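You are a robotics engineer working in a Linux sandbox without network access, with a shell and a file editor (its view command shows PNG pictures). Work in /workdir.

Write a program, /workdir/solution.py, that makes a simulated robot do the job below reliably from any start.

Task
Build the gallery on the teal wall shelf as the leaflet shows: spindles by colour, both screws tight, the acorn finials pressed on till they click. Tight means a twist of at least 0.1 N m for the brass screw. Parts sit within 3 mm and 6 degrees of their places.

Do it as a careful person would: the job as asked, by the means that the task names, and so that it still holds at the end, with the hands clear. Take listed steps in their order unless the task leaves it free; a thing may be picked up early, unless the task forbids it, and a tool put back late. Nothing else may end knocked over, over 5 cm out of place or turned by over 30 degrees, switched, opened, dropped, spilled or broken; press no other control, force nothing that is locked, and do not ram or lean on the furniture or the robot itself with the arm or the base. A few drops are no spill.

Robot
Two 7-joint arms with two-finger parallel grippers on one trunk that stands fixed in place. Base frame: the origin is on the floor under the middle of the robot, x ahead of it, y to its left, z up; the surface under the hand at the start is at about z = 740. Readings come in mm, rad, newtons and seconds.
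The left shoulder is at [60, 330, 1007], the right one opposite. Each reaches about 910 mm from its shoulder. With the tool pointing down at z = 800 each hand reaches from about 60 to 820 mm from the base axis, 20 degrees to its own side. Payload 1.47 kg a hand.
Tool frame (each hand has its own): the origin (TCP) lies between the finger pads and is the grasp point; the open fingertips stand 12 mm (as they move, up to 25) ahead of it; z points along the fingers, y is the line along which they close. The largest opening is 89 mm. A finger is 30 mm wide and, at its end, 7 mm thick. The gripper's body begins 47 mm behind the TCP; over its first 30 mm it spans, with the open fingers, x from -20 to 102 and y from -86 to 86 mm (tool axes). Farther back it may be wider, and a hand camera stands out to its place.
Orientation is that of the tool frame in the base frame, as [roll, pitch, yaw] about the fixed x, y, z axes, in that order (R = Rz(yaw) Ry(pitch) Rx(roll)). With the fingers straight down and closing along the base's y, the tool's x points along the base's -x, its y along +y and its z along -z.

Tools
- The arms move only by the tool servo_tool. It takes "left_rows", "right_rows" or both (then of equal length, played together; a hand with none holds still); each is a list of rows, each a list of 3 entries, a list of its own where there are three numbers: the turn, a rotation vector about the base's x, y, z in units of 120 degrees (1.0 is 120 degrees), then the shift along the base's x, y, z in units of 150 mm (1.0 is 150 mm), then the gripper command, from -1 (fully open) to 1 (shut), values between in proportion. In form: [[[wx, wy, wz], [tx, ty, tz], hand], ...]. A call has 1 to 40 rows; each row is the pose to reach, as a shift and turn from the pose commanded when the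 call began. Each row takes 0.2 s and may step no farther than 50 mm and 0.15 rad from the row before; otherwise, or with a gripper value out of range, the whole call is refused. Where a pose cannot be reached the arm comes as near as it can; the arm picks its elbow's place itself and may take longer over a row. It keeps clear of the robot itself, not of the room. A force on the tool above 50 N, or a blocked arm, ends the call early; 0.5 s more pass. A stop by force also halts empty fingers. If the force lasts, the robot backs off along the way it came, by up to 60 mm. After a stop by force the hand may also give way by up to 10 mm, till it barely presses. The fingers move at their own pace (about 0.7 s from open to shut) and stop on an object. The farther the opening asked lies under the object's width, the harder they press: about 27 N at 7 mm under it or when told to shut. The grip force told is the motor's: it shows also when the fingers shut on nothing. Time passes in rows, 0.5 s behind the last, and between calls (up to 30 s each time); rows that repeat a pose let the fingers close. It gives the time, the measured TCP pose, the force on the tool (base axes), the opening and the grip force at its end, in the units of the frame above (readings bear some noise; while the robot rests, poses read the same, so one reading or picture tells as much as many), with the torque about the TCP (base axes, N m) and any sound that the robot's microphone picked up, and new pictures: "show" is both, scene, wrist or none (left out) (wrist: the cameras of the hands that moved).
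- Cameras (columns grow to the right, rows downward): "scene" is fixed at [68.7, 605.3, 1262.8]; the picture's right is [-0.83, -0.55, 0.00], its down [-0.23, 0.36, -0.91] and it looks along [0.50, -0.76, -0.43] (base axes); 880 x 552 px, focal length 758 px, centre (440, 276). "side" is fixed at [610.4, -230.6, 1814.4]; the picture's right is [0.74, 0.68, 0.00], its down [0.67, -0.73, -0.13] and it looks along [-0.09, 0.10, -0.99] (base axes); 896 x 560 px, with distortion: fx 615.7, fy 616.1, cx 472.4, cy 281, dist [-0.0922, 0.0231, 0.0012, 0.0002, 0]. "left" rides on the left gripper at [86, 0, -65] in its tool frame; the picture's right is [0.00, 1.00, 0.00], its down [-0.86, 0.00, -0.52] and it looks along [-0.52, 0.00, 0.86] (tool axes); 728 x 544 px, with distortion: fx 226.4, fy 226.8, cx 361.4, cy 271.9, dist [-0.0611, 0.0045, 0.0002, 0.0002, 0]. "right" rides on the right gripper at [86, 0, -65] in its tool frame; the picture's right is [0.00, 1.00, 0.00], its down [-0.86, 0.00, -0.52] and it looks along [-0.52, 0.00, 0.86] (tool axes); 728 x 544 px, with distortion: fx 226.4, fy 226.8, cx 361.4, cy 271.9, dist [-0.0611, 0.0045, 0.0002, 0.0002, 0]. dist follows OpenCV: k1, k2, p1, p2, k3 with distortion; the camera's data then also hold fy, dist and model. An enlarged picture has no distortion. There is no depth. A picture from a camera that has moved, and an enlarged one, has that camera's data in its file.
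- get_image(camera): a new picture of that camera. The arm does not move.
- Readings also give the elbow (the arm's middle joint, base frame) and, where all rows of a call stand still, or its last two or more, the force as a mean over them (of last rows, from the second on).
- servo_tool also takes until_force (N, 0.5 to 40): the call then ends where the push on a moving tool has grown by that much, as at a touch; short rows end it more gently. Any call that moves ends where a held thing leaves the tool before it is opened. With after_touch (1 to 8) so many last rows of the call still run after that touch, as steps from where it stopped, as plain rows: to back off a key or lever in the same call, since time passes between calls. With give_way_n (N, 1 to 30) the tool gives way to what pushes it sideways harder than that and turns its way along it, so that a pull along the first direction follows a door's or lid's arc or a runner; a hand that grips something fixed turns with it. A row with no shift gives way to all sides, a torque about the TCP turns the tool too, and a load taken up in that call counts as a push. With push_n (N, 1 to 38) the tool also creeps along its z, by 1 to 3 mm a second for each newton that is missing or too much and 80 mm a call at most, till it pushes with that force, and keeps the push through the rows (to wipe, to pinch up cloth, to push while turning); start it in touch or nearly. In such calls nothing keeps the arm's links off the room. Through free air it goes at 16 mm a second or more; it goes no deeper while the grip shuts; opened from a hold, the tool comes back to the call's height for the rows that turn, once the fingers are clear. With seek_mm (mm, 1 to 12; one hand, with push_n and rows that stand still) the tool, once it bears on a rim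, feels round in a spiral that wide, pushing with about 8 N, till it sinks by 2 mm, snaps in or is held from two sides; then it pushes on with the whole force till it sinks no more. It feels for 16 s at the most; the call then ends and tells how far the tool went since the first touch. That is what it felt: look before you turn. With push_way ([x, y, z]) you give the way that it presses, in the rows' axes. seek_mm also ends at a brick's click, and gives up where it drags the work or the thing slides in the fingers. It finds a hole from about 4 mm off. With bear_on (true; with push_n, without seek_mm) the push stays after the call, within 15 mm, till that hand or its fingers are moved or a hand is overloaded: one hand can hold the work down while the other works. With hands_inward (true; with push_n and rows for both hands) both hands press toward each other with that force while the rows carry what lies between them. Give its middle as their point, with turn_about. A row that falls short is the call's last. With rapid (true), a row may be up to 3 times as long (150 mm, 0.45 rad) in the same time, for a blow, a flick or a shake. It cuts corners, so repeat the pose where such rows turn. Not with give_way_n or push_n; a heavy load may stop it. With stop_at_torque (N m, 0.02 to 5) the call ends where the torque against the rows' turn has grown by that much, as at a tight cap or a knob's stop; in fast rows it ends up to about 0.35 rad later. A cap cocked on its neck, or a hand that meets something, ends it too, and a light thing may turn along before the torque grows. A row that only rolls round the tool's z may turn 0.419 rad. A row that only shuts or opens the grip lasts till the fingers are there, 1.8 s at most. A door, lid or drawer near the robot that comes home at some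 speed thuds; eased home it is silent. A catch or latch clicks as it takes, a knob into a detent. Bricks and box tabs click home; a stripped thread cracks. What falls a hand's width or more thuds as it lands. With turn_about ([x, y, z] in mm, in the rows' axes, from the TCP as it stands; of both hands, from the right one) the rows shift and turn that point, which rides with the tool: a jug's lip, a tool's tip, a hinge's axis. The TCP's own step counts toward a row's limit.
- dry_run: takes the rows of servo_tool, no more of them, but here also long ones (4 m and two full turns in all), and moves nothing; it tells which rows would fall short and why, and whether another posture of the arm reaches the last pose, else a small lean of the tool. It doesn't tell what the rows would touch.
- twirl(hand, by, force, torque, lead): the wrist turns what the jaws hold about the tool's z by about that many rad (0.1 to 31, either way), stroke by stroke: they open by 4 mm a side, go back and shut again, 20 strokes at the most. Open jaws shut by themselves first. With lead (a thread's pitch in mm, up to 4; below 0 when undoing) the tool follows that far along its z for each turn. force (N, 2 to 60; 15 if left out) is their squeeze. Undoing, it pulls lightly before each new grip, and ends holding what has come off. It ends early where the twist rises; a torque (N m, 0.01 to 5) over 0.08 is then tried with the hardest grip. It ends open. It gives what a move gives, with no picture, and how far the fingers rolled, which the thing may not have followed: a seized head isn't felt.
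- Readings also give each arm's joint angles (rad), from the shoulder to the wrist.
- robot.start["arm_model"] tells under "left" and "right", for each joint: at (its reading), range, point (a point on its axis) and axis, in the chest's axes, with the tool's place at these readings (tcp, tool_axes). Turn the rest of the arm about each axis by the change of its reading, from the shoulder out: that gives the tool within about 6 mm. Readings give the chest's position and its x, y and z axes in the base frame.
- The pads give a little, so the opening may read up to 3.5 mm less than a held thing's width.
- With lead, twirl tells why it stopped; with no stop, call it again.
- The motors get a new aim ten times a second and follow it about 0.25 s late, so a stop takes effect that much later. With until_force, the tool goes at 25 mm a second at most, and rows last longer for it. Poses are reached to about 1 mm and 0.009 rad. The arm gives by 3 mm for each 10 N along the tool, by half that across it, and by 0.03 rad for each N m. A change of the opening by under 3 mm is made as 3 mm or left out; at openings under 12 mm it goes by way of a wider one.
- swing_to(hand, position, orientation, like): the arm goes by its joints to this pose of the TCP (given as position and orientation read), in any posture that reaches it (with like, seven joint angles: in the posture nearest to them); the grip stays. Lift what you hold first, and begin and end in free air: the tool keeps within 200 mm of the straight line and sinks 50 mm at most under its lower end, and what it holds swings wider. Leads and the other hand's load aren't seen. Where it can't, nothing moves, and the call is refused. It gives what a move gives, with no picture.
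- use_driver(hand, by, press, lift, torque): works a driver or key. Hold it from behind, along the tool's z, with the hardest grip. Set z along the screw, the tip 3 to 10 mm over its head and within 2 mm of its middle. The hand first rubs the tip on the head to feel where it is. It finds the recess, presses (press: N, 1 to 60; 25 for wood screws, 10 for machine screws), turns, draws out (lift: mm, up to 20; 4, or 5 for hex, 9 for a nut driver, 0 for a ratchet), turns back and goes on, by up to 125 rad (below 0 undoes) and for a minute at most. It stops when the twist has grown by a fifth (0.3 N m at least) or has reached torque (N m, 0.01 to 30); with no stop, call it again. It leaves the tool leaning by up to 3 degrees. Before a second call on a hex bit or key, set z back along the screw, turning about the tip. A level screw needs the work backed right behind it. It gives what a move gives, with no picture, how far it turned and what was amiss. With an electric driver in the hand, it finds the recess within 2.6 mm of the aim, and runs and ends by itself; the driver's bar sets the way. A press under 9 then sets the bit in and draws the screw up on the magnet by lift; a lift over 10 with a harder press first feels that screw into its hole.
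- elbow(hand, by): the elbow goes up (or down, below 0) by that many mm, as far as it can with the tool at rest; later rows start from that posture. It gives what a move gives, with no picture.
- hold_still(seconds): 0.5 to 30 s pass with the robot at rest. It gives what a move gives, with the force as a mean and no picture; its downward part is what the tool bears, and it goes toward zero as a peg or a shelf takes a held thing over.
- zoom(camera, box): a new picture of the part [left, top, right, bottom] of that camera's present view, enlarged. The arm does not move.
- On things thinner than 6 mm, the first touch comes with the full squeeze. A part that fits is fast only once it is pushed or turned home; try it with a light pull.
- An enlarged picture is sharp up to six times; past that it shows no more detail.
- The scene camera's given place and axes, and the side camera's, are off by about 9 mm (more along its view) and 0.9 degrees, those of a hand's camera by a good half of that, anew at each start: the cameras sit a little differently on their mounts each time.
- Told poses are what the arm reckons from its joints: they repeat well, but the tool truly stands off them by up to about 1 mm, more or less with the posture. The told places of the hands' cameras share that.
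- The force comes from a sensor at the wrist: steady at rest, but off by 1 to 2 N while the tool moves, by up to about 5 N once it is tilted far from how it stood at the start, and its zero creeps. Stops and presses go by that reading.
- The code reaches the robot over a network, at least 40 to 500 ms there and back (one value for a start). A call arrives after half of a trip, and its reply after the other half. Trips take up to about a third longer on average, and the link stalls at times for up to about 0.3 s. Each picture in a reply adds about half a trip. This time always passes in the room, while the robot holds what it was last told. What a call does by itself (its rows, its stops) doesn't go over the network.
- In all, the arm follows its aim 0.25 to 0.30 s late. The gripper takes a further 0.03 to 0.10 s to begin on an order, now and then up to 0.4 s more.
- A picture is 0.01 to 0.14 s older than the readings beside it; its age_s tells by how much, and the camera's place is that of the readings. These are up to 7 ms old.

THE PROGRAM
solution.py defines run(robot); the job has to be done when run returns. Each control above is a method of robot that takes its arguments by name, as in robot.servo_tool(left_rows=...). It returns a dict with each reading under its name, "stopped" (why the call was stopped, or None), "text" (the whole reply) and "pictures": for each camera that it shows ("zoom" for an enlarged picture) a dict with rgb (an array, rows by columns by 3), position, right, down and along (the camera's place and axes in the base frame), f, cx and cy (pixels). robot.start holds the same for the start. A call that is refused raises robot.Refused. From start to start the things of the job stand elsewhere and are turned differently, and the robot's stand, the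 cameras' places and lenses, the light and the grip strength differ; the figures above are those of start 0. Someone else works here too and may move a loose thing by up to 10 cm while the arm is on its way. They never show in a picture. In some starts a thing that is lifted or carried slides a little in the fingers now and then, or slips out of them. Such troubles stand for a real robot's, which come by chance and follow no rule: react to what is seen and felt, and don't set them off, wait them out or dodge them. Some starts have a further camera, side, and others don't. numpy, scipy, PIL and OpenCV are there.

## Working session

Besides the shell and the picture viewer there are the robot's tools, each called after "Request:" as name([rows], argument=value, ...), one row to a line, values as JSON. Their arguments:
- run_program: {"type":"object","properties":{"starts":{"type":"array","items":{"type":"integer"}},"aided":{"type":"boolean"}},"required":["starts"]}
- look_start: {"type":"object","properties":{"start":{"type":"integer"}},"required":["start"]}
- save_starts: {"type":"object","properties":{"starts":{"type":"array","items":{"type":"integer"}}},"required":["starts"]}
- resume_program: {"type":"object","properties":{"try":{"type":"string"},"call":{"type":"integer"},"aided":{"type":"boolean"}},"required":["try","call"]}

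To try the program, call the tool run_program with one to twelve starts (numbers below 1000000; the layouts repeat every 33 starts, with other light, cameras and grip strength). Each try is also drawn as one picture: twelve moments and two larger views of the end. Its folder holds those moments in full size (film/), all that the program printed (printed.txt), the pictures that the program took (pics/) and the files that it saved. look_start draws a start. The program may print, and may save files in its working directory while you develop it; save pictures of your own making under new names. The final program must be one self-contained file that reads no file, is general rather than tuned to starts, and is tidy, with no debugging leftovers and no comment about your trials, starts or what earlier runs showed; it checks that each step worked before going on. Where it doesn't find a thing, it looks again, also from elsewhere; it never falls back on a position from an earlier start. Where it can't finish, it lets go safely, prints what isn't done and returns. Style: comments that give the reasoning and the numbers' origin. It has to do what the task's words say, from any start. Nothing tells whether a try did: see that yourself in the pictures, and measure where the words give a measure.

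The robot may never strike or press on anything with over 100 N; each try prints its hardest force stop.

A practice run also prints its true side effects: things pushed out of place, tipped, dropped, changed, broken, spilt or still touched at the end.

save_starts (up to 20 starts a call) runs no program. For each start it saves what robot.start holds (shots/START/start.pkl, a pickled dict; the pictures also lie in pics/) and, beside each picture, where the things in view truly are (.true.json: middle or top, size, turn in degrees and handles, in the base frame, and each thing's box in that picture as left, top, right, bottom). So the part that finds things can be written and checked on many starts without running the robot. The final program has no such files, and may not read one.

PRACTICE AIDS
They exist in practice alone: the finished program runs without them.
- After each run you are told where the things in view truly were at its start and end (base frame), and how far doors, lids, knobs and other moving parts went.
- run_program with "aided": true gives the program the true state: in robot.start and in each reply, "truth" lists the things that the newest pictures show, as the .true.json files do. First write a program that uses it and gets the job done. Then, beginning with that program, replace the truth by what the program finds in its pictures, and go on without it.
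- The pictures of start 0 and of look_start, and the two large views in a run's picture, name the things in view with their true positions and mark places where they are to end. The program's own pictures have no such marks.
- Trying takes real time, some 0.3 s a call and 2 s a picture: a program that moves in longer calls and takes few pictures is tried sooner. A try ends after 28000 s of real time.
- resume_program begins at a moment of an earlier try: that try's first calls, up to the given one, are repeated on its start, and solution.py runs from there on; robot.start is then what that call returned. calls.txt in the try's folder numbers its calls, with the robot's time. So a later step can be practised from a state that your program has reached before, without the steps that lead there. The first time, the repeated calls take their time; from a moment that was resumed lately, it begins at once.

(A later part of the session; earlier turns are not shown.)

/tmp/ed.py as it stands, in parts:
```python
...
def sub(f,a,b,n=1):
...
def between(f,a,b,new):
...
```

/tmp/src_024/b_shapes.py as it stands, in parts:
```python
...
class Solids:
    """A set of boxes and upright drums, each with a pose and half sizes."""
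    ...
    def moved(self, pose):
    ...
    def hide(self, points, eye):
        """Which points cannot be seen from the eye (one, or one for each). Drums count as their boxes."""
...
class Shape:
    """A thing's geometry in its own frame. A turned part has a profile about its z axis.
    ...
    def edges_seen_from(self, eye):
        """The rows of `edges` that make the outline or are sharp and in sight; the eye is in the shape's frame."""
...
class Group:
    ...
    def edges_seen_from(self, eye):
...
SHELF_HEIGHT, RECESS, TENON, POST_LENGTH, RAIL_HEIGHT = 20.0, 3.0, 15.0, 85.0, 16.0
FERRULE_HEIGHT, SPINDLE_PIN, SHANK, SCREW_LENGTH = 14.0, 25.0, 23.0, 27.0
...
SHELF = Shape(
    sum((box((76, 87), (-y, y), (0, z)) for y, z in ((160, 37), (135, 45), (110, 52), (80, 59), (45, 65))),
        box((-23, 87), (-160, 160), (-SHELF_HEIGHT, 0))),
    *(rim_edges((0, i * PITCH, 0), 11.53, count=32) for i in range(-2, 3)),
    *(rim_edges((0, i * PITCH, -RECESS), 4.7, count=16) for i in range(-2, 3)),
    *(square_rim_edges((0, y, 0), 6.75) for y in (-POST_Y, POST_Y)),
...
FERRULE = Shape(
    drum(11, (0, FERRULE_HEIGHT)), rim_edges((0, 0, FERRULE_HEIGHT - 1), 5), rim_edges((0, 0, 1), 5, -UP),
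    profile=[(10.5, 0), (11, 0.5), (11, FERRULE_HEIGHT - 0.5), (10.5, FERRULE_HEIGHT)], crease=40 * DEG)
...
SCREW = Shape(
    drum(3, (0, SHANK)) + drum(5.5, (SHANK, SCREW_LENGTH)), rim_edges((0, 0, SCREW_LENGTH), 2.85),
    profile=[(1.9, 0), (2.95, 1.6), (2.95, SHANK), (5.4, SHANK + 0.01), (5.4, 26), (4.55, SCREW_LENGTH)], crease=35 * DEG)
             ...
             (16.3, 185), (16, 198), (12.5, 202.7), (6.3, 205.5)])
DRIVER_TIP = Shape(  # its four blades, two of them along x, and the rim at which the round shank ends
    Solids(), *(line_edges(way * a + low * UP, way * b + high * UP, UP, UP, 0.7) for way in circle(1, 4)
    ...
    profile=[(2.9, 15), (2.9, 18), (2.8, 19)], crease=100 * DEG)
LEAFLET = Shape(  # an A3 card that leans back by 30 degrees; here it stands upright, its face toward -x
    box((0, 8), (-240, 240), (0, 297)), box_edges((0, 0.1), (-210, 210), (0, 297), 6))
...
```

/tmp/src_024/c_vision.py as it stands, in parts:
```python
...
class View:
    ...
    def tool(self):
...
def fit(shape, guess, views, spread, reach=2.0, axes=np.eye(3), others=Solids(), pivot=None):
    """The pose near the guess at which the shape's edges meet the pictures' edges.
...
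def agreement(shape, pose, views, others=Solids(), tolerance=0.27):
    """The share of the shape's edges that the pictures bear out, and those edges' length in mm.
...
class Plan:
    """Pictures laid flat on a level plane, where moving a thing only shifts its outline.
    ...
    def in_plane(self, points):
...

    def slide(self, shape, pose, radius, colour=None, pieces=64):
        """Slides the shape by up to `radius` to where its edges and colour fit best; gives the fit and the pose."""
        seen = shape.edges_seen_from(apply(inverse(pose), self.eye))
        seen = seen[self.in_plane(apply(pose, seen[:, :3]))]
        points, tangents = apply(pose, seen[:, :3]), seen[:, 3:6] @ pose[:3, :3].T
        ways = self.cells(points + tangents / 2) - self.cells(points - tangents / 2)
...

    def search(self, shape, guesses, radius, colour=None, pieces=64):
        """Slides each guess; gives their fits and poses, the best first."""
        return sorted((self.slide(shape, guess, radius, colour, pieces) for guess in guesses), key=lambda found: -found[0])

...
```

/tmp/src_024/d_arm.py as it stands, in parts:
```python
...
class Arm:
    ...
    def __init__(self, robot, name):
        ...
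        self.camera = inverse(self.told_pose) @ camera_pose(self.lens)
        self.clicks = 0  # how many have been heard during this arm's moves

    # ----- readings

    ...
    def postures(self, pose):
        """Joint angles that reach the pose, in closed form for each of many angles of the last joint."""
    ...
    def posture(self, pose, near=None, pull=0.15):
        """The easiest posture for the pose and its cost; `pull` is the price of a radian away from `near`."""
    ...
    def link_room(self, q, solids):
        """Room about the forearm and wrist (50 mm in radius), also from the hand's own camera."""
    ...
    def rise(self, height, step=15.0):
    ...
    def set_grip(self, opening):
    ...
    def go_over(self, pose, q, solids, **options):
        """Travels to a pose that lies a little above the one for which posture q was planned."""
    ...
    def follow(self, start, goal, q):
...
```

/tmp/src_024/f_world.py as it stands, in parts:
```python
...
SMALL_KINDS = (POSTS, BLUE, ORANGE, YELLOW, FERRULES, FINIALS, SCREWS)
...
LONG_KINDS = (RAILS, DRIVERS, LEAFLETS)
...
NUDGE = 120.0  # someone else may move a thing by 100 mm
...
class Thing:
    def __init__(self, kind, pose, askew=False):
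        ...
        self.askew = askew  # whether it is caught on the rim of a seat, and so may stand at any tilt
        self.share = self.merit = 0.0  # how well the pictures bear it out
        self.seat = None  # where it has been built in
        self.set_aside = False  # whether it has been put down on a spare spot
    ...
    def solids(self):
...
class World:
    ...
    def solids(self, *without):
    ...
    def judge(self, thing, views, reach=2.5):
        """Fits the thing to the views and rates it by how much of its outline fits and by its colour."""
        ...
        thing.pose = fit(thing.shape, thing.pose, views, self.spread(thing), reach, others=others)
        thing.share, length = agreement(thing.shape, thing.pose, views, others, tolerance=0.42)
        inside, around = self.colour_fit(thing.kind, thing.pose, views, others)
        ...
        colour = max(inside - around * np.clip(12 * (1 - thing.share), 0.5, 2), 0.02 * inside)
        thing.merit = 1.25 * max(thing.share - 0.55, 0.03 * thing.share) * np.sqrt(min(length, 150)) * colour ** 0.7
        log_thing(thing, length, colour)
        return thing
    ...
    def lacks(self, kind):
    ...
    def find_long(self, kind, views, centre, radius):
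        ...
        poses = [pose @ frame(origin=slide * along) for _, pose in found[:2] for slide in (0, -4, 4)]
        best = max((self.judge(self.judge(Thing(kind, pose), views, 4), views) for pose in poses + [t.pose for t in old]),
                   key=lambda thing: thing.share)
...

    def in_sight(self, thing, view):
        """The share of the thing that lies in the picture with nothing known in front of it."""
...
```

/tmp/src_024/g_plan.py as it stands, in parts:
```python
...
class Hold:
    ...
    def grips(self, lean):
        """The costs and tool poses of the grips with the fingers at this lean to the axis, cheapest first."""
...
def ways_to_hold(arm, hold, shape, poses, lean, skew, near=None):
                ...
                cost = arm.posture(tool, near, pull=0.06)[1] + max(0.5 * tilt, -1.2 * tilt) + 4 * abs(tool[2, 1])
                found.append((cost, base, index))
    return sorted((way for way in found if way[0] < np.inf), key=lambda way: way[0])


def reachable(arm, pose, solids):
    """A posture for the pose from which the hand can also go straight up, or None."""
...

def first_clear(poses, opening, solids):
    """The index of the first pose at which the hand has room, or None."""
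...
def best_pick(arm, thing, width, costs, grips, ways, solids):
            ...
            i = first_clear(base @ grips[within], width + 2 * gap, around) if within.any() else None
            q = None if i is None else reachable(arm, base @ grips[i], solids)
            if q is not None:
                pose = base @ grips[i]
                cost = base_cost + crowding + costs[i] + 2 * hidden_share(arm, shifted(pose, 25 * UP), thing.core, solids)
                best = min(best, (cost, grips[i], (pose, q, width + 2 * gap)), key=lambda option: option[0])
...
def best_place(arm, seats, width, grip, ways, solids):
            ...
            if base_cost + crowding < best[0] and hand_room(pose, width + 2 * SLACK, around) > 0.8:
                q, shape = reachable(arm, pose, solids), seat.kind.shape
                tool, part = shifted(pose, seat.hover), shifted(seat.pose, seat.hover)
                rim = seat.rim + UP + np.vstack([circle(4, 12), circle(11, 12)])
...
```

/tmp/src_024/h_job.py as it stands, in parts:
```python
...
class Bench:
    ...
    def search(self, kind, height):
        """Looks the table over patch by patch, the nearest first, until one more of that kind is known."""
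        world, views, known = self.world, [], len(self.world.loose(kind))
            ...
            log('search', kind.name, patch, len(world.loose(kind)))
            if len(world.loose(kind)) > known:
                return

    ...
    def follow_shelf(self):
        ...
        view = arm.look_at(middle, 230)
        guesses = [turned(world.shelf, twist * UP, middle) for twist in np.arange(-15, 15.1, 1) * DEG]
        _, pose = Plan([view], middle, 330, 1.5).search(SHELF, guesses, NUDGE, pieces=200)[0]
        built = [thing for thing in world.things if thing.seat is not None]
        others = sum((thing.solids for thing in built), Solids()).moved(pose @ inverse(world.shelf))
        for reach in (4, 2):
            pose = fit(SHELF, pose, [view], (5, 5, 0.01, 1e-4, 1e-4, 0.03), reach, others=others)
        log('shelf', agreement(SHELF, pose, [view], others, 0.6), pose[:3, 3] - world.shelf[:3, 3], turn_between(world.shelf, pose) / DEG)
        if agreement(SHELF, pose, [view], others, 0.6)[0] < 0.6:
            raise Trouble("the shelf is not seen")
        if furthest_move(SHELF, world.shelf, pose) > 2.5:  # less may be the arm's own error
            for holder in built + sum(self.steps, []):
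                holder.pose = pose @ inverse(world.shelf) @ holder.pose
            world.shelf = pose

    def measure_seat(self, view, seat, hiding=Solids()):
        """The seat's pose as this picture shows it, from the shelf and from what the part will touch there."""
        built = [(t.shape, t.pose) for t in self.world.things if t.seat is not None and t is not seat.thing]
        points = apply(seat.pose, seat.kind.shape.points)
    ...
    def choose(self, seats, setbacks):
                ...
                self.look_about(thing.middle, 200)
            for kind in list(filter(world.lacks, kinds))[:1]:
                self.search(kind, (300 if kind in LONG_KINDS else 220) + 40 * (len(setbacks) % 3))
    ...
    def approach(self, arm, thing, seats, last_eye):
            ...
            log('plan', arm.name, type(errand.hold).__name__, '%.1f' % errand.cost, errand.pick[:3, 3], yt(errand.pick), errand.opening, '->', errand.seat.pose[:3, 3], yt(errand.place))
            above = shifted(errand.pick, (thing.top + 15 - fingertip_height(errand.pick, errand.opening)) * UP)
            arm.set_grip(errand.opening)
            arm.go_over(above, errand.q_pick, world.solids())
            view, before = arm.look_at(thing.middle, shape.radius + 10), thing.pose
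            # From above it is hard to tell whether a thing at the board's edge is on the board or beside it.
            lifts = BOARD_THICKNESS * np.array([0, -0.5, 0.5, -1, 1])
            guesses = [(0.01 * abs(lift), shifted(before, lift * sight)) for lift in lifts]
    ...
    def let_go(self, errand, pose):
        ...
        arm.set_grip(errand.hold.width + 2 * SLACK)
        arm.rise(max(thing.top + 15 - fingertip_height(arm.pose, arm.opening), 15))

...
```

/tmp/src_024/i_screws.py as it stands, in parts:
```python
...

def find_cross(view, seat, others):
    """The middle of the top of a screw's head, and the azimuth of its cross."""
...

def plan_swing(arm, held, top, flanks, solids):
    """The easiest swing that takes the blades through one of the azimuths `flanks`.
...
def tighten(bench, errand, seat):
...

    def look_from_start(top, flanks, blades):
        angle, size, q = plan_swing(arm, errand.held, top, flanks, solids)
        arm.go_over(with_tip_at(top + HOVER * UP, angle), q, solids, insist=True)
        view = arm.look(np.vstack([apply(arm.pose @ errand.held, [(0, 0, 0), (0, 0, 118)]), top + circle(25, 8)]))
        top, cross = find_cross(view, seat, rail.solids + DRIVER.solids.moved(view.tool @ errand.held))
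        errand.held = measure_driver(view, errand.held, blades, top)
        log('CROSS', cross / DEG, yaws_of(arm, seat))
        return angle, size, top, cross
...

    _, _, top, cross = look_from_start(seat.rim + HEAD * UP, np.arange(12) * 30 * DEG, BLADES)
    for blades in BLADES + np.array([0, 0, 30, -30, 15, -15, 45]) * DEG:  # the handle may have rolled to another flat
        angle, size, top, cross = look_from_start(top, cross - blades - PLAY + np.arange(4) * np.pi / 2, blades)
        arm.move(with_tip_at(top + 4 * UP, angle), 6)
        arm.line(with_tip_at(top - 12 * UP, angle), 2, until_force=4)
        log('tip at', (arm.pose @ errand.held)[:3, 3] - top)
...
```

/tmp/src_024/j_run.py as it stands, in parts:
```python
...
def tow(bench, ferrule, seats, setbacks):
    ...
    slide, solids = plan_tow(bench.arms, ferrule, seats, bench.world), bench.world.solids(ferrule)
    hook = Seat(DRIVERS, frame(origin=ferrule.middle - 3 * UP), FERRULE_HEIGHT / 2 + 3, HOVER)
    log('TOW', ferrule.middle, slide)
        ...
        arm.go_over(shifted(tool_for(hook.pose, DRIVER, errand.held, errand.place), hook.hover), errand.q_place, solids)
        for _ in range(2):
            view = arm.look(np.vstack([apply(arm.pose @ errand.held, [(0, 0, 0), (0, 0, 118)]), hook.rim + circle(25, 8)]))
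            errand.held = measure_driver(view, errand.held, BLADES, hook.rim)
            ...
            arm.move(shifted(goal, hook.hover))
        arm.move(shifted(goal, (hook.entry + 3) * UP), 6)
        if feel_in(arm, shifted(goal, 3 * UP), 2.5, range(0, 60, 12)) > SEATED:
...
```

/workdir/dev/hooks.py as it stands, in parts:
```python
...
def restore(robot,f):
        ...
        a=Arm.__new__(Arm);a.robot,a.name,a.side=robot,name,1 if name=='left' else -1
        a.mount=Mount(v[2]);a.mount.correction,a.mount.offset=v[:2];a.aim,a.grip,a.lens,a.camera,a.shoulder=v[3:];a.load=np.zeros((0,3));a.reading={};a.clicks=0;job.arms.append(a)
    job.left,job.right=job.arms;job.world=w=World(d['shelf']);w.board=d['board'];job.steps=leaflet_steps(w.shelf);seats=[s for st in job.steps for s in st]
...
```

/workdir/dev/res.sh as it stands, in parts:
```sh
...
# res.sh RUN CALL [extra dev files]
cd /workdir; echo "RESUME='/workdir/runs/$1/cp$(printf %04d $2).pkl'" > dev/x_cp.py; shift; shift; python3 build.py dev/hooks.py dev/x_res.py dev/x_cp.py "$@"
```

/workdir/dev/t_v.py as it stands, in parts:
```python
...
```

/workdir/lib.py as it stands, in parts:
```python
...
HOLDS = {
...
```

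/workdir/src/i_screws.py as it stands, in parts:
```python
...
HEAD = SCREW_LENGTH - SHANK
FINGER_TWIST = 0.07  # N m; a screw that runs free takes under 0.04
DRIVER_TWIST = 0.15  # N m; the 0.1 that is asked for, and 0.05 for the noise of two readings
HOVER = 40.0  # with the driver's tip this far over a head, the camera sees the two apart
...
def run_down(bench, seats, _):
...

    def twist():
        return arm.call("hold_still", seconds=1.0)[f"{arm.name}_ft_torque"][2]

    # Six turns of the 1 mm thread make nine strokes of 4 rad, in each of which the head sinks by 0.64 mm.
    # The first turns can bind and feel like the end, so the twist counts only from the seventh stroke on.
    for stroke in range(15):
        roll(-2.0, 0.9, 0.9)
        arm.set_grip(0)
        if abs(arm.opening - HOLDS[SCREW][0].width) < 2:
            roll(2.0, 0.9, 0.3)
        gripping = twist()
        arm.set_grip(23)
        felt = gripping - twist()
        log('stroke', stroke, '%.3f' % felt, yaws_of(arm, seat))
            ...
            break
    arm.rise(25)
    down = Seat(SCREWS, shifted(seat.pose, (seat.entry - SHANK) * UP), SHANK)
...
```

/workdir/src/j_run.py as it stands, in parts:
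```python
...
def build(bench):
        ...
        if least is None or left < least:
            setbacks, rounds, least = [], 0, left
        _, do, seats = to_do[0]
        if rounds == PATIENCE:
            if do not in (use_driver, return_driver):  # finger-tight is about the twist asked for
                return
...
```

```bash
cd /workdir/dev; sed -n 836,848p ../runs/024_start10/log.txt | cut -c1-200; grep -n TROUBLE ../runs/024_start12/log.txt | cut -c1-150; cat > t_dv.py <<'E'
from cpw import *
from t_why import why
for r,c in (('024_start10',795),('024_start10',803),('024_start12',1095),('024_start12',1102)):
  w,arms,steps=bench_at(r,c)
  d=w.loose(DRIVERS)[0];print(r,c,d.middle,d.pose[:3,3],d.pose[:3,2],w.board_top)
  s=[s for s in steps[4] if not s.fast][0]
  hook = Seat(DRIVERS, frame(origin=s.rim + UP), HEAD, HOVER - HEAD)
  e=plan(arms,d,[hook],w,arms);print(e and (e.cost,e.pick[:3,3]))
  why(w,arms,d,[hook],HOLDS[DRIVER])
E
python3 t_dv.py
```

```text
[795 1354.1] CHECKPOINT 795 15 cpu 237
[796 1356.2]    l swing_to   p [ 575.2  456.4 1007.9] yaw 59 tilt -2 w 22.8 0.1 F [-0.2 -0.5  1.3] T [ 0.06 -0.03  0.  ] q [-0.22  0.18 -0.04  1.71  0.05  1.25  0.74]  
[797 1358.0]    l swing_to   p [ 289.   619.5 1027.3] yaw 60 tilt 0 w 22.8 0.1 F [-0.2 -0.7  0.9] T [ 0.08 -0.03 -0.01] q [-0.93 -0.37  0.02  2.24  0.01  1.27  0.14]  
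[798 1363.0]    r servo_tool 18  p [ 625.7 -101.2  950.2] yaw 15 tilt 19 w 22.8 0.0 F [-0.3  0.2 -0.1] T [-0.07 -0.02 -0.02] q [-0.04  0.29  0.47  1.87 -0.27  0.69  0.32]  
[800 1364.1] view 157 right f 248
[800 1364.1] shelf (np.float64(1.0), np.float64(151.99334023277353)) [ 1.38 -0.53 -0.  ] [ 0.    0.   -0.45]
[801 1367.2]    r swing_to   p [ 707.1 -270.6  873.2] yaw -0 tilt 19 w 22.8 0.0 F [-0.7  0.4  0.1] T [-0.09 -0.07 -0.02] q [ 0.04  0.49  0.07  1.78 -0.1   0.54  0.17]  
[803 1368.3] view 158 right f 414
[803 1368.3] TROUBLE no screwdriver is found that can be gripped 
[803 1368.3] CHECKPOINT 803 15 cpu 240
[804 1372.8]    r servo_tool 1  p [ 707.5 -275.1  872.2] yaw -1 tilt 20 w 22.8 0.0 F [-0.5  0.4  0.1] T [-0.08 -0.05 -0.02] q [ 0.04  0.49  0.06  1.78 -0.1   0.53  0.18]  
[806 1373.9] view 159 right f 413
[807 1377.1]    r servo_tool 5  p [ 721.6 -343.4  882.2] yaw -31 tilt 19 w 22.8 0.0 F [-0.7  0.  -0.1] T [-0.04 -0.07  0.01] q [ 0.15  0.54 -0.15  1.66 -0.15  0.66  0.67]  
335:[301  647.9] TROUBLE the fingers met something at the ferrule 
1061:[967 1914.5] TROUBLE the screwdriver does not get a screw tight 
1225:[1095 2160.0] TROUBLE a screw's head is not down on the rail 
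1234:[1102 2168.3] TROUBLE no grip on the screwdriver has room 
024_start10 795 [ 764.54 -264.51  763.43] [ 779.3  -365.95  756.27] [-0.14  0.99  0.07] 750.8842899958817
None
right Hold lean 68 picks 3 places 14 high 534 534 room (np.float64(-9.4), 171, 3, (np.float64(8.0), np.float64(-32.0), np.float64(15.0))) pick inf place None
right Hold lean 75 picks 3 places 14 high 523 523 room (np.float64(-9.0), 480, 3, (np.float64(8.0), np.float64(-26.0), np.float64(15.0))) pick inf place None
024_start10 803 [ 764.12 -266.32  763.43] [ 779.34 -367.68  756.29] [-0.15  0.99  0.07] 750.8841831582411
None
right Hold lean 68 picks 3 places 14 high 534 534 room (np.float64(-9.5), 171, 3, (np.float64(8.0), np.float64(-32.0), np.float64(15.0))) pick inf place None
right Hold lean 75 picks 3 places 14 high 523 523 room (np.float64(-9.3), 372, 8, (np.float64(99.0), np.float64(0.0), np.float64(-60.0))) pick inf place None
024_start12 1095 [ 772.52 -312.63  764.12] [ 772.6  -210.02  758.76] [-0.   -1.    0.05] 749.3814291546225
(np.float64(5.457418516265022), array([ 772.47, -374.61,  784.1 ]))
right Hold lean 68 picks 3 places 10 high 534 534 room (np.float64(2.6), 531, 27, (np.float64(4.0), np.float64(19.0), np.float64(12.0))) pick 5.7870925306787 place 0.932356968616384
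right Hold lean 75 picks 3 places 10 high 523 523 room (np.float64(2.2), 165, 23, (np.float64(-3.0), np.float64(32.0), np.float64(15.0))) pick 3.420317576568235 place 2.0371009396967876
024_start12 1102 [ 770.89 -308.23  762.12] [ 772.8  -205.72  755.43] [-0.02 -1.    0.07] 749.3814291546225
None
right Hold lean 68 picks 3 places 10 high 534 534 room (np.float64(-1.1), 258, 23, (np.float64(8.0), np.float64(32.0), np.float64(15.0))) pick inf place None
right Hold lean 75 picks 3 places 10 high 523 523 room (np.float64(-1.0), 432, 23, (np.float64(-8.0), np.float64(32.0), np.float64(15.0))) pick inf place None
```

```bash
cd /workdir/dev; grep -h -E "\] shelf " ../runs/024_start*/log.txt | cut -c1-130; python3 t_v.py 2 1 024_start15:490 024_start11:524
```

```text
[453  764.1] shelf (np.float64(1.0), np.float64(133.76112615328705)) [-2.05 -0.06  0.  ] [ 0.   -0.    0.03]
[458  787.0] shelf (np.float64(0.9962535140939308), np.float64(148.14935649285317)) [-3.09 -0.12  0.  ] [ 0.   -0.    0.38]
[800 1364.1] shelf (np.float64(1.0), np.float64(151.99334023277353)) [ 1.38 -0.53 -0.  ] [ 0.    0.   -0.45]
[1219 2130.8] shelf (np.float64(0.8395993145370948), np.float64(152.4625703684433)) [-48.51 -20.6    0.  ] [ -0.    -0.   -14.77]
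[1248 2187.5] shelf (np.float64(0.8268068471125495), np.float64(417.79831054629284)) [26.51 -8.76  0.  ] [0.   0.   2.86]
[1276 2237.8] shelf (np.float64(0.8341564496284734), np.float64(138.45768702991722)) [-20.98   7.21   0.  ] [-0.   -0.   -2.94]
[1329 2379.6] shelf (np.float64(0.8885234847069835), np.float64(381.91716270258837)) [15.02 -5.12  0.  ] [0.   0.   1.91]
[1360 2435.5] shelf (np.float64(0.613634006792933), np.float64(168.71622300407032)) [-2.82  2.23  0.  ] [-0.   -0.   -1.71]
[1387 2486.3] shelf (np.float64(0.9523721868330385), np.float64(330.33258398930514)) [-4.78  0.17  0.  ] [ 0.   -0.    1.25]
[1414 2536.5] shelf (np.float64(0.7484131664634293), np.float64(220.38770544009125)) [ 1.07 -1.09  0.  ] [0.   0.   1.27]
[1440 2586.2] shelf (np.float64(0.7723335835517771), np.float64(463.2862054384129)) [33.39 -6.07  0.  ] [0.   0.   0.25]
[491 1016.9] shelf (np.float64(0.9260248060537571), np.float64(172.8090137352627)) [-2.95 -0.34 -0.  ] [-0.    0.   -0.23]
[524 1072.9] shelf (np.float64(0.32813995859878964), np.float64(103.33985164490767)) [ 2.22 60.84  0.  ] [ 0.   -0.   -0.26]
[580 1171.3] shelf (np.float64(1.0), np.float64(181.71676631946363)) [ 2.09  0.88 -0.  ] [-0.    0.    0.05]
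[843 1671.9] shelf (np.float64(1.0), np.float64(159.54452170590525)) [ 2.93  0.32 -0.  ] [-0.  0. -0.]
[504 1044.2] shelf (np.float64(1.0), np.float64(129.07343835963988)) [-0.85 -0.57 -0.  ] [0. 0. 0.]
[451  801.3] shelf (np.float64(0.9635542456907176), np.float64(172.2891788405896)) [-1.74 -0.68  0.  ] [0.  0.  0.3]
[772 1351.9] shelf (np.float64(0.979416485055956), np.float64(168.7809969938248)) [0.28 0.3  0.  ] [ 0.   -0.   -0.33]
[980 1731.4] shelf (np.float64(0.9478700352353844), np.float64(182.52793521623585)) [0.05 0.92 0.  ] [ 0.   -0.   -0.73]
[490  913.5] shelf (np.float64(0.42438037248410054), np.float64(194.23234283231756)) [-2.29 60.28 -0.  ] [-0.    0.   -0.08]
[439  732.4] shelf (np.float64(1.0), np.float64(121.10355385511093)) [-1.76  0.16  0.  ] [ 0.   -0.    0.14]
[467  842.1] shelf (np.float64(0.9810702088851962), np.float64(175.48800712529655)) [-2.64 -0.49  0.  ] [ 0.   -0.    0.31]
[531  935.7] shelf (np.float64(0.9822484314546686), np.float64(174.16960083743533)) [0.53 0.35 0.  ] [-0.   -0.   -0.25]
[1340 2342.5] shelf (np.float64(0.8622945490187469), np.float64(203.7107991547494)) [-7.72  2.65  0.  ] [-0.   -0.   -2.15]
[446  793.3] shelf (np.float64(1.0), np.float64(141.56479814326926)) [-2.3  -0.19  0.  ] [-0.  -0.   0.1]
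```

View /workdir/pics/m.png

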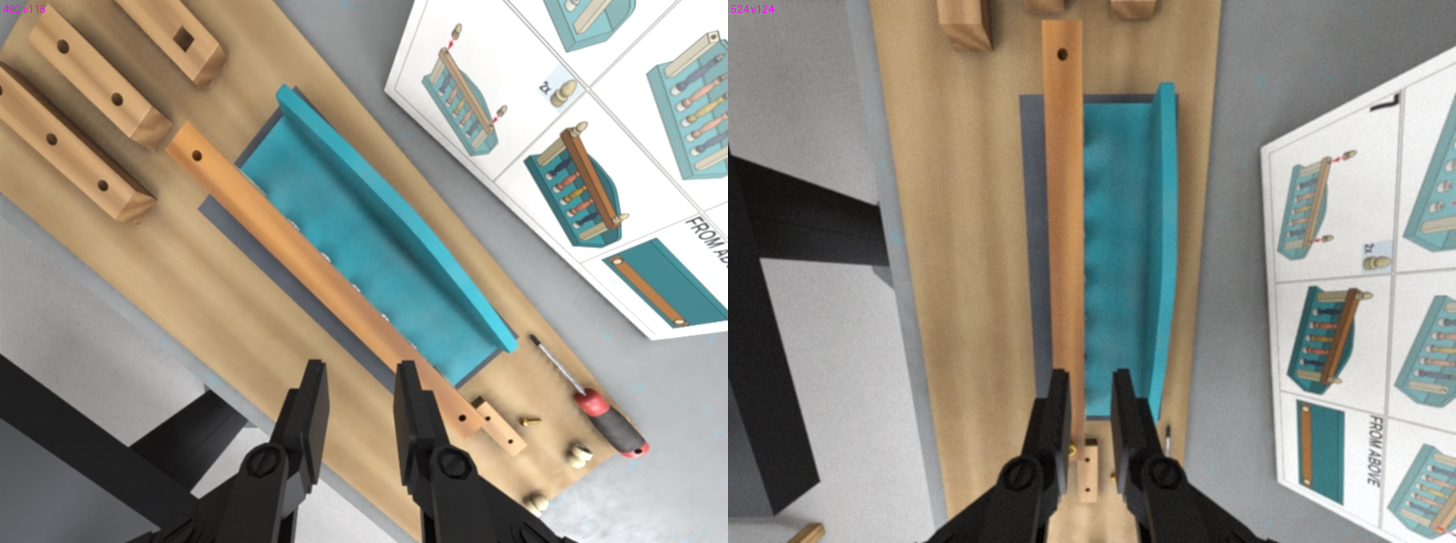

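```bash
cd /workdir; sed -n 1,175p src/b_shapes.py | grep -n -A32 "^class Group"; grep -n "Group\|def \|^class " src/b_shapes.py | head -60; cat src/a_head.py | sed -n 1,60p
```

```text
7:class Solids:
10:    def __init__(self, poses=np.zeros((0, 4, 4)), halves=np.zeros((0, 3)), drums=np.zeros(0, bool)):
13:    def __add__(self, other):
17:    def moved(self, pose):
20:    def grown(self, margin):
23:    def local(self, points):
26:    def distances(self, points):
34:    def distance(self, points):
37:    def near(self, point, radius):
41:    def hide(self, points, eye):
50:    def skin(self, step):
60:def box(x, y, z):
65:def drum(radius, z):
70:def bar(start, end, half_width, half_thickness):
79:def edges(points, tangents, normal_a, normal_b, sharp):
85:def line_edges(start, end, normal_a, normal_b, step=1.5):
92:def box_edges(x, y, z, step=1.5):
103:def rim_edges(centre, radius, facing=UP, count=24):
109:def square_rim_edges(centre, half):
114:def turned_edges(profile, crease, count=40):
137:class Shape:
143:    def __init__(self, solids, *edge_sets, profile=None, crease=55 * DEG):
160:    def blocks(self, points, ways):
168:    def edges_seen_from(self, eye):
174:    def stand_out(self, seen, eye):
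179:class Group:
182:    def __init__(self, members):
186:    def edges_seen_from(self, eye):
197:    def stand_out(seen, _):
261:def finger_tip(opening):
274:def finger_solids(opening):
"""Builds the gallery on the teal shelf in the order of the leaflet.

Posts, ferrules, spindles (blue, orange, yellow, orange, blue), rail, screws, finials.

Everything is found with the two hand cameras, by laying the edges of a measured model of each
part over the pictures. The shelf is also the target on which both cameras are calibrated. For each
part a planner picks a hand and a grip that fit at both ends of the move; the part is measured again
just before it is gripped, and once more in the hand together with its seat, so that neither a moved
part nor a slide in the fingers nor the arm's own error ends up in the result.

Lengths are in mm, angles in rad unless they say otherwise, poses are 4 x 4 matrices.
"""
import contextlib
import functools
import itertools

import cv2
import numpy as np
from scipy.optimize import least_squares
from scipy.spatial.transform import Rotation

EX, EY, UP = np.eye(3)
DEG = np.pi / 180


class Trouble(Exception):
    """A step did not work out; whoever asked for it looks again and may try anew."""


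class NoGrip(Trouble):
    """No hand gets at any part of the kind that is wanted."""


class Refusal(Trouble):
    """The robot turned a call down, and nothing moved."""


def unit(v):
    return v / (np.linalg.norm(v, axis=-1, keepdims=True) + 1e-12)


def rz(a):
    c, s, o = np.cos(a), np.sin(a), np.zeros(np.shape(a))
    return np.stack([c, -s, o, s, c, o, o, o, o + 1], -1).reshape(np.shape(a) + (3, 3))


def ry(a):
    c, s, o = np.cos(a), np.sin(a), np.zeros(np.shape(a))
    return np.stack([c, o, s, o, o + 1, o, -s, o, c], -1).reshape(np.shape(a) + (3, 3))


def turn(vector):
    return Rotation.from_rotvec(vector).as_matrix()


def turn_between(a, b):
    """The rotation vector, in base axes, that takes pose a's orientation to pose b's."""
    return Rotation.from_matrix(b[:3, :3] @ a[:3, :3].T).as_rotvec()
```

```bash
cd /workdir/dev; cat > e1.py <<'E'
from ed import *
# --- long things: evidence counts, not the share alone
sub('src/f_world.py','''        self.share = self.merit = 0.0  # how well the pictures bear it out
''','''        self.share = self.length = self.merit = 0.0  # how much of how long an outline the pictures bear out
''')
sub('src/f_world.py','thing.share, length = agreement(','thing.share, thing.length = agreement(')
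sub('src/f_world.py','np.sqrt(min(length, 150)) * colour ** 0.7\n        log_thing(thing, length, colour)','np.sqrt(min(thing.length, 150)) * colour ** 0.7\n        log_thing(thing, thing.length, colour)')
between('src/f_world.py','        best = max((self.judge(self.judge(Thing(kind, pose)','    def in_sight','''        judged = [self.judge(self.judge(Thing(kind, pose), views, 4), views) for pose in poses + [t.pose for t in old]]
        # A short stretch of outline finds a chance likeness almost anywhere.
        evidence = [thing.share * np.sqrt(min(thing.length / 300, 1)) for thing in judged]
        self.things += [judged[np.argmax(evidence)]] if max(evidence) > 0.55 else old

''')
sub('src/h_job.py','''        """Looks the table over patch by patch, the nearest first, until one more of that kind is known."""''','''        """Looks the table over patch by patch, the nearest first, for one more small part or for a long one."""''')
sub('src/h_job.py','''            if len(world.loose(kind)) > known:
''','''            if len(world.loose(kind)) > known if kind in SMALL_KINDS else any(it.sure for it in world.loose(kind)):
''')
sub('src/h_job.py','''list(filter(world.lacks, kinds))[:1]''','''[kind for kind in kinds if world.lacks(kind) or kind in LONG_KINDS][:1]''')
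# --- shelf behind the rail
sub('src/c_vision.py','''    def slide(self, shape, pose, radius, colour=None, pieces=64):
        """Slides the shape by up to `radius` to where its edges and colour fit best; gives the fit and the pose."""
        seen = shape.edges_seen_from(apply(inverse(pose), self.eye))
        seen = seen[self.in_plane(apply(pose, seen[:, :3]))]
''','''    def slide(self, shape, pose, radius, colour=None, pieces=64, load=Solids()):
        """Slides the shape by up to `radius` to where its edges and colour fit best; gives the fit and the pose.

        `load` is what stands on the shape, in the shape's frame.
        """
        eye = apply(inverse(pose), self.eye)
        seen = shape.edges_seen_from(eye)
        seen = seen[self.in_plane(apply(pose, seen[:, :3])) & ~load.hide(seen[:, :3], eye)]
''')
sub('src/c_vision.py','''    def search(self, shape, guesses, radius, colour=None, pieces=64):''','''    def search(self, shape, guesses, radius, colour=None, **options):''')
sub('src/c_vision.py','''self.slide(shape, guess, radius, colour, pieces) for''','''self.slide(shape, guess, radius, colour, **options) for''')
between('src/h_job.py','        guesses = [turned(world.shelf, twist * UP, middle)','        if furthest_move(SHELF','''        built = [thing for thing in world.things if thing.seat is not None]
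        load = sum((thing.solids for thing in built), Solids()).moved(inverse(world.shelf))

        def fitted(pose):
            for reach in (4, 2):
                pose = fit(SHELF, pose, [view], (5, 5, 0.01, 1e-4, 1e-4, 0.03), reach, others=load.moved(pose))
            return agreement(SHELF, pose, [view], load.moved(pose), 0.6)[0], pose

        guesses = [turned(world.shelf, twist * UP, middle) for twist in np.arange(-20, 20.1, 1) * DEG]
        found = Plan([view], middle, 330, 1.5).search(SHELF, guesses, NUDGE, pieces=200, load=load)
        share, pose = max(map(fitted, [world.shelf] + [pose for _, pose in found[:3]]), key=lambda option: option[0])
        log('shelf', share, pose[:3, 3] - world.shelf[:3, 3], turn_between(world.shelf, pose) / DEG)
        if share < 0.7:
            raise Trouble("the shelf is not seen")
''')
# --- a part that the camera cannot see from the fingers' place
sub('src/h_job.py','''            arm.go_over(above, errand.q_pick, world.solids())
            view, before =''','''            arm.go_over(above, errand.q_pick, world.solids())
            if hidden_share(arm, above, thing.core, world.solids(thing)) > 0.6:  # as behind the backboard
                return errand
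            view, before =''')
# --- reach, snags
sub('src/h_job.py','''            above = shifted(errand.pick, (thing.top + 15 - fingertip_height(errand.pick, errand.opening)) * UP)
''','''            arm.tried = [errand.pick, errand.place]
            above = shifted(errand.pick, clearing(thing.top, errand.pick, errand.opening) * UP)
''')
sub('src/h_job.py','arm.rise(max(thing.top + 15 - fingertip_height(arm.pose, arm.opening), 15))','arm.rise(max(clearing(thing.top, arm.pose, arm.opening), 15))')
between('src/g_plan.py','def reachable(','def first_clear','''def clearing(top, pose, opening):
    """How far the hand has to rise from this pose to have its fingertips well over that height."""
    return top + 15 - fingertip_height(pose, opening)


def reachable(arm, pose, lift, solids):
    """A posture for the pose from which the hand can also go straight up, by that lift or more; else None."""
    (q, _), high = arm.posture(pose), shifted(pose, max(lift + 8, 60) * UP)
    if q is not None and arm.link_room(q, solids) > 0 and len(arm.postures(high)):
        return None if arm.follow(pose, high, q) is None else q
    return None


''')
sub('src/g_plan.py','''            q = None if i is None else reachable(arm, base @ grips[i], solids)
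            if q is not None:
                pose = base @ grips[i]
''','''            if i is None:
                continue
            pose = base @ grips[i]
            q = reachable(arm, pose, clearing(thing.top, pose, width + 2 * gap), solids)
            if q is not None:
''')
sub('src/g_plan.py','''                q, shape = reachable(arm, pose, solids), seat.kind.shape
''','''                shape = seat.kind.shape
                q = reachable(arm, pose, clearing(apply(seat.pose, shape.points)[:, 2].max(), pose, width), solids)
''')
sub('src/g_plan.py','''                found.append((cost, base, index))
''','''                cost += 1.5 * sum(np.linalg.norm(snag[:3, 3] - tool[:3, 3]) < 50
                                  and np.linalg.norm(turn_between(snag, tool)) < 20 * DEG for snag in arm.snags)
                found.append((cost, base, index))
''')
sub('src/d_arm.py','''        self.clicks = 0  # how many have been heard during this arm's moves
''','''        self.clicks = 0  # how many have been heard during this arm's moves
        self.tried, self.snags = [], []  # the tool's poses in the errand under way, and in those that went wrong
''')
sub('src/j_run.py','''            setbacks, rounds, least = [], 0, left
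''','''            setbacks, rounds, least = [], 0, left
        for arm in bench.arms:
            arm.snags, arm.tried = (arm.snags + arm.tried if setbacks else []), []
''')
sub('dev/hooks.py','a.clicks=0;','a.clicks=0;a.tried,a.snags=[],[];')
# --- run_down
between('src/i_screws.py','    def twist():\n        return arm.call','    arm.rise(25)','''    # Six turns of the 1 mm thread make nine strokes of 4 rad, in each of which the head sinks by 0.64 mm.
    # Two more allow for slip; on the seated head the fingers only slide round.
    for _ in range(11):
        roll(-2.0, 0.9, 0.9)
        arm.set_grip(0)
        if abs(arm.opening - HOLDS[SCREW][0].width) < 2:
            roll(2.0, 0.9, 0.3)
        arm.set_grip(23)
        log('stroke', yaws_of(arm, seat))
''')
sub('src/i_screws.py','FINGER_TWIST = 0.07  # N m; a screw that runs free takes under 0.04\n','')
E
python3 e1.py; grep -n "Arm.__new__\|SimpleNamespace\|class " mkworld.py; grep -h "stroke" ../runs/024_start{0,15,17}/log.txt | cut -c1-90 | awk '{print $4,$5,$6,$7,$8,$9,$10,$11,$12}' | tr -d "(),[]'" | awk '{printf "%s:%s/%s  ", $1,$(NF-1),$NF; if($1==14) print ""}'; sed -n 38,50p ../src/b_shapes.py
```

```text
18:    r=types.SimpleNamespace(start=pickle.load(open(f'/workdir/shots/{i}/start.pkl','rb')))
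0:851/26  1:850/157  2:850/-72  3:849/59  4:848/-168  5:848/-37  6:847/94  7:846/-134  8:846/-3  9:845/-130  10:845/-131  11:845/-132  12:845/-133  13:845/-134  14:845/-134  
0:851/-79  1:850/52  2:849/-177  3:849/-46  4:848/85  5:848/-144  6:847/-13  7:846/118  8:846/-111  9:845/127  10:845/125  11:845/124  12:845/123  13:845/122  14:845/122  
0:851/-94  1:850/37  2:849/168  3:849/-61  4:848/70  5:848/-159  6:847/-28  7:846/103  8:846/-125  9:845/119  10:845/118  11:845/117  12:845/116  13:845/115  14:845/114  
0:851/-123  1:850/8  2:849/140  3:849/-89  4:848/42  5:848/173  6:847/-56  7:846/74  8:846/-156  9:845/142  10:845/91  11:845/90  12:845/89  13:845/88  14:845/87  
0:851/-94  1:850/38  2:849/168  3:849/-60  4:848/71  5:848/-158  6:847/-26  7:846/109  8:846/-118  9:845/116  10:845/114  11:845/113  12:845/112  13:845/112  14:845/112  
0:851/-59  1:850/72  2:849/-156  3:849/-25  4:848/106  5:848/-122  6:847/9  7:846/140  8:846/-89  9:845/149  10:845/148  11:845/147  12:845/147  13:845/147  14:845/147  
        keep = self.distances(point[None])[:, 0] < radius
        return Solids(self.poses[keep], self.halves[keep], self.drums[keep])

    def hide(self, points, eye):
        """Which points cannot be seen from the eye (one, or one for each). Drums count as their boxes."""
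        start = self.local(points)
        way = self.local(np.atleast_2d(eye)) - start
        way[np.abs(way) < 1e-9] = 1e-9
        a, b = (-self.halves[:, None] - start) / way, (self.halves[:, None] - start) / way
        enter, leave = np.minimum(a, b).max(2), np.maximum(a, b).min(2)
        return ((enter < leave) & (leave > 0) & (enter < 1)).any(0)

    def skin(self, step):
```

```bash
cd /workdir/dev; cat > e2.py <<'E'
from ed import *
sub('src/i_screws.py','''    # Six turns of the 1 mm thread make nine strokes of 4 rad, in each of which the head sinks by 0.64 mm.
    # Two more allow for slip; on the seated head the fingers only slide round.
    for _ in range(11):''','''    # Six turns of the 1 mm thread take ten strokes of 4 rad, in each of which the head sinks by 0.64 mm.
    # Two more allow for slip; on the seated head the fingers only slide round.
    for _ in range(12):''')
between('src/i_screws.py','def find_cross(','def plan_swing','''def look_past_driver(errand, radius):
    """Two pictures of the driver's tip and of the thing under it, which lies first to one side and then to the other."""
    arm, start, views = errand.arm, errand.arm.aimed, []
    for aside, back in ((1, 0), (-1, 8)):
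        arm.move(shifted(start, aside * (radius + 10) * start[:3, 1] - back * unit(start[:3, 2] * (1, 1, 0))))
        views.append(arm.look_at(apply(arm.pose @ errand.held, -10 * UP), 40))
    return views


def measure_driver(views, held):
    """The driver's pose in the tool frame. It pivots between the pads, so its tip is looked for.

    The camera sees the shank nearly end on. Its edges are those that stay while the ground behind changes.
    """
    grip, eye = apply(held, np.mean(HOLDS[DRIVER][0].zone) * UP), apply(inverse(views[0].tool), views[0].eye)
    shifts = np.stack(np.meshgrid(np.arange(-14, 14.1, 0.25), np.arange(-4, 4.1, 0.25)), -1).reshape(-1, 1, 2)
    tips = held[:3, 3] + shifts @ np.array([np.cross(EY, held[:3, 2]), EY])
    axes = unit(grip - tips)
    across = unit(np.cross(axes, tips - eye))

    def edge(points, way):
        steps = [np.subtract(*(sample(view.lab, view.project(apply(view.tool, points + side * way))) for side in (0.55, -0.55)))
                 for view in views]
        return np.minimum(np.linalg.norm(steps, axis=-1).min(0) / 12, 1).mean(1)

    def flanks(low, high):
        shank = tips + np.linspace(low, high, 14)[:, None] * axes
        return (edge(shank + 2.9 * across, across) + edge(shank - 2.9 * across, across)) / 2

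    # The blade that points at the camera stands out from the middle of the end; the two at the sides mark the tip.
    end = edge(tips + np.array([-2.4, -2, -1.6, -1.2, 1.2, 1.6, 2, 2.4])[:, None] * across, np.cross(across, axes))
    scores = flanks(4, 35) - flanks(-25, -5) + end
    tip = tips[scores.argmax(), 0]
    log('driver', '%.2f %.2f' % (scores.max(), scores[np.linalg.norm(tips[:, 0] - tip, axis=1) > 2.5].max()), tip, shifts[scores.argmax(), 0])
    return frame(turn(np.cross(held[:3, 2], unit(grip - tip))) @ held[:3, :3], tip)


def find_cross(views, seat, others):
    """The middle of the top of a screw's head, and the azimuth of its cross."""
    guesses = [shifted(seat.pose, way) for way in np.vstack([np.zeros(3), circle(1.5, 6), circle(3, 10), circle(4.5, 14)])]
    poses = [fit(SCREW, guess, views, (1, 1, 0.1, 0.005, 0.005, 0.01), 1.2, others=others, pivot=seat.rim) for guess in guesses]
    share, pose = max(((agreement(SCREW, pose, views, others, 0.17)[0], pose) for pose in poses), key=lambda f: f[0])
    log('head', share, pose[:3, 3] - seat.pose[:3, 3])
    if share < 0.6:
        raise Trouble("a screw's head is not down on the rail")
    top = apply(pose, SCREW_LENGTH * UP)
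    # The four slots notch the head's flat top out to a radius of 3.5 mm.
    slots, face = (np.mean([sample(view.lab, view.project(top + circle(r, 96))[None])[0] for r in radii for view in views], 0)
                   for radii in ((3.1, 3.35), (4.0, 4.2)))
    return top, np.angle(np.linalg.norm(slots - face, axis=1) @ np.exp(8j * np.pi * np.arange(96) / 96)) / 4


''')
between('src/i_screws.py','        view = arm.look(np.vstack([apply(arm.pose @ errand.held, [(0, 0, 0), (0, 0, 118)]), top','        log(\'CROSS\'','''        views = look_past_driver(errand, 5)
        errand.held = measure_driver(views, errand.held)
        top, cross = find_cross(views, seat, rail.solids)
''')
sub('src/i_screws.py','def look_from_start(top, flanks, blades):','def look_from_start(top, flanks):')
sub('src/i_screws.py','np.arange(12) * 30 * DEG, BLADES)','np.arange(12) * 30 * DEG)')
sub('src/i_screws.py','np.arange(4) * np.pi / 2, blades)','np.arange(4) * np.pi / 2)')
sub('src/i_screws.py','''        arm.move(with_tip_at(top + 4 * UP, angle), 6)
''','''        arm.move(with_tip_at(top + HOVER / 2 * UP, angle), 10)
        arm.move(with_tip_at(top + 4 * UP, angle), 6)
''')
between('src/j_run.py','        for _ in range(2):\n            view = arm.look(np.vstack','        arm.move(shifted(goal, (hook.entry + 3)','''        views = look_past_driver(errand, 11)
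        errand.held = measure_driver(views, errand.held)
        guesses = [(0, shifted(ferrule.pose, way)) for way in (0 * UP, *circle(4, 6))]
        share, pose = max((best_fit(FERRULE, guesses, view, (2, 2, 0.2, 0.005, 0.005, 0.01), solids, tolerance=0.45, reach=2.5)
                           for view in views), key=lambda option: option[0])
        log('ferrule', share, pose[:3, 3] - ferrule.pose[:3, 3])
        if share < 0.6:
            raise Trouble("the ferrule is not under the screwdriver")
        goal = tool_for(shifted(hook.pose, pose[:3, 3] - ferrule.pose[:3, 3]), DRIVER, errand.held, arm.aimed)
        arm.move(shifted(goal, hook.hover))
''')
sub('src/j_run.py','FERRULE_HEIGHT / 2 + 3, HOVER)','FERRULE_HEIGHT / 2 + 3, 80)  # over the backboard')
between('src/b_shapes.py','DRIVER_TIP = Shape(','LEAFLET = Shape(','')
E
python3 e2.py; cat > x_tip.py <<'E'
def run(robot):
  try:
    bench=Bench(robot);bench.get_ready([]);w=bench.world
    rail=w.loose(RAILS)[0]
    ends=[apply(rail.pose,(0,s*135,RAIL_HEIGHT)) for s in (1,-1)];hole=min(ends,key=lambda p:p[1])
    with bench.holding([Seat(DRIVERS,frame(origin=hole+85*UP),HEAD,HOVER-HEAD)],[]) as e:
        arm=e.arm;log('held0',e.held[:3,3])
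        for az in range(0,360,45):
            try:
                angle,size,q=plan_swing(arm,e.held,hole,[az*DEG],w.solids())
                arm.go_over(frame(rz(angle),hole+HOVER*UP)@inverse(e.held),q,w.solids(),insist=True)
            except Trouble as t: log('skip',az,t);continue
            measure_driver(look_past_driver(e,5),e.held)
        arm.go_over(frame(rz(angle),hole+(HOVER+60)*UP)@inverse(e.held),arm.joints,w.solids())
    bench.inspect(e)
  except Exception:
    import traceback;log('CRASH',traceback.format_exc());print(traceback.format_exc()[-300:])
E
cd ..; python3 build.py dev/hooks.py dev/x_tip.py; cd dev; python3 - <<'E'
from cpw import *
from ld import *
for r,c,n in (('024_start15',490,115),('024_start11',524,124)):
    import glob
    cp=max(int(f[-8:-4]) for f in glob.glob(f'/workdir/runs/{r}/cp*') if int(f[-8:-4])<c)
    w,arms,steps=bench_at(r,cp);v=load(r,n)
    b=Bench.__new__(Bench);b.world=w;b.steps=steps
    b.arm_for=lambda p: types.SimpleNamespace(look_from_above=lambda *a:None,look_at=lambda *a:v)
    lib.log=print
    b.follow_shelf()
    w.shelf=shifted(w.shelf,np.array([20,-35,0]))
    for t in w.things:
        if t.seat: t.pose=shifted(t.pose,np.array([20,-35,0]))
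    b.follow_shelf()
w,arms,steps=bench_at('024_start1',237);v=load('024_start1',57)
d=w.loose(DRIVERS)[0];w.find_long(DRIVERS,[v],d.middle,NUDGE);print(w.loose(DRIVERS)[0].middle)
w,arms,steps=bench_at('024_start18',447)
t=w.loose(YELLOW)[0];e=plan(arms,t,[s for s in steps[2] if s.kind is YELLOW],w,arms);print(e.arm.name,e.cost,e.pick[:3,3],e.pick[:3,2],e.seat.pose[:3,3])
E
```

```text
shelf 1.0 [-2.46  0.01  0.  ] [-0.   -0.    0.06]
shelf 0.8829154458726404 [14.36 35.02  0.  ] [ 0.    0.   -0.02]
shelf 1.0 [ 2.62 -0.16 -0.  ] [-0.   -0.    0.01]
shelf 1.0 [-20.    35.01  -0.  ] [-0.   -0.   -0.01]
[ 823.06 -263.27  762.33]
right 3.089466988237116 [612.1  217.39 808.18] [ 0.26  0.42 -0.87] [ 707.83 -127.85  755.1 ]
```

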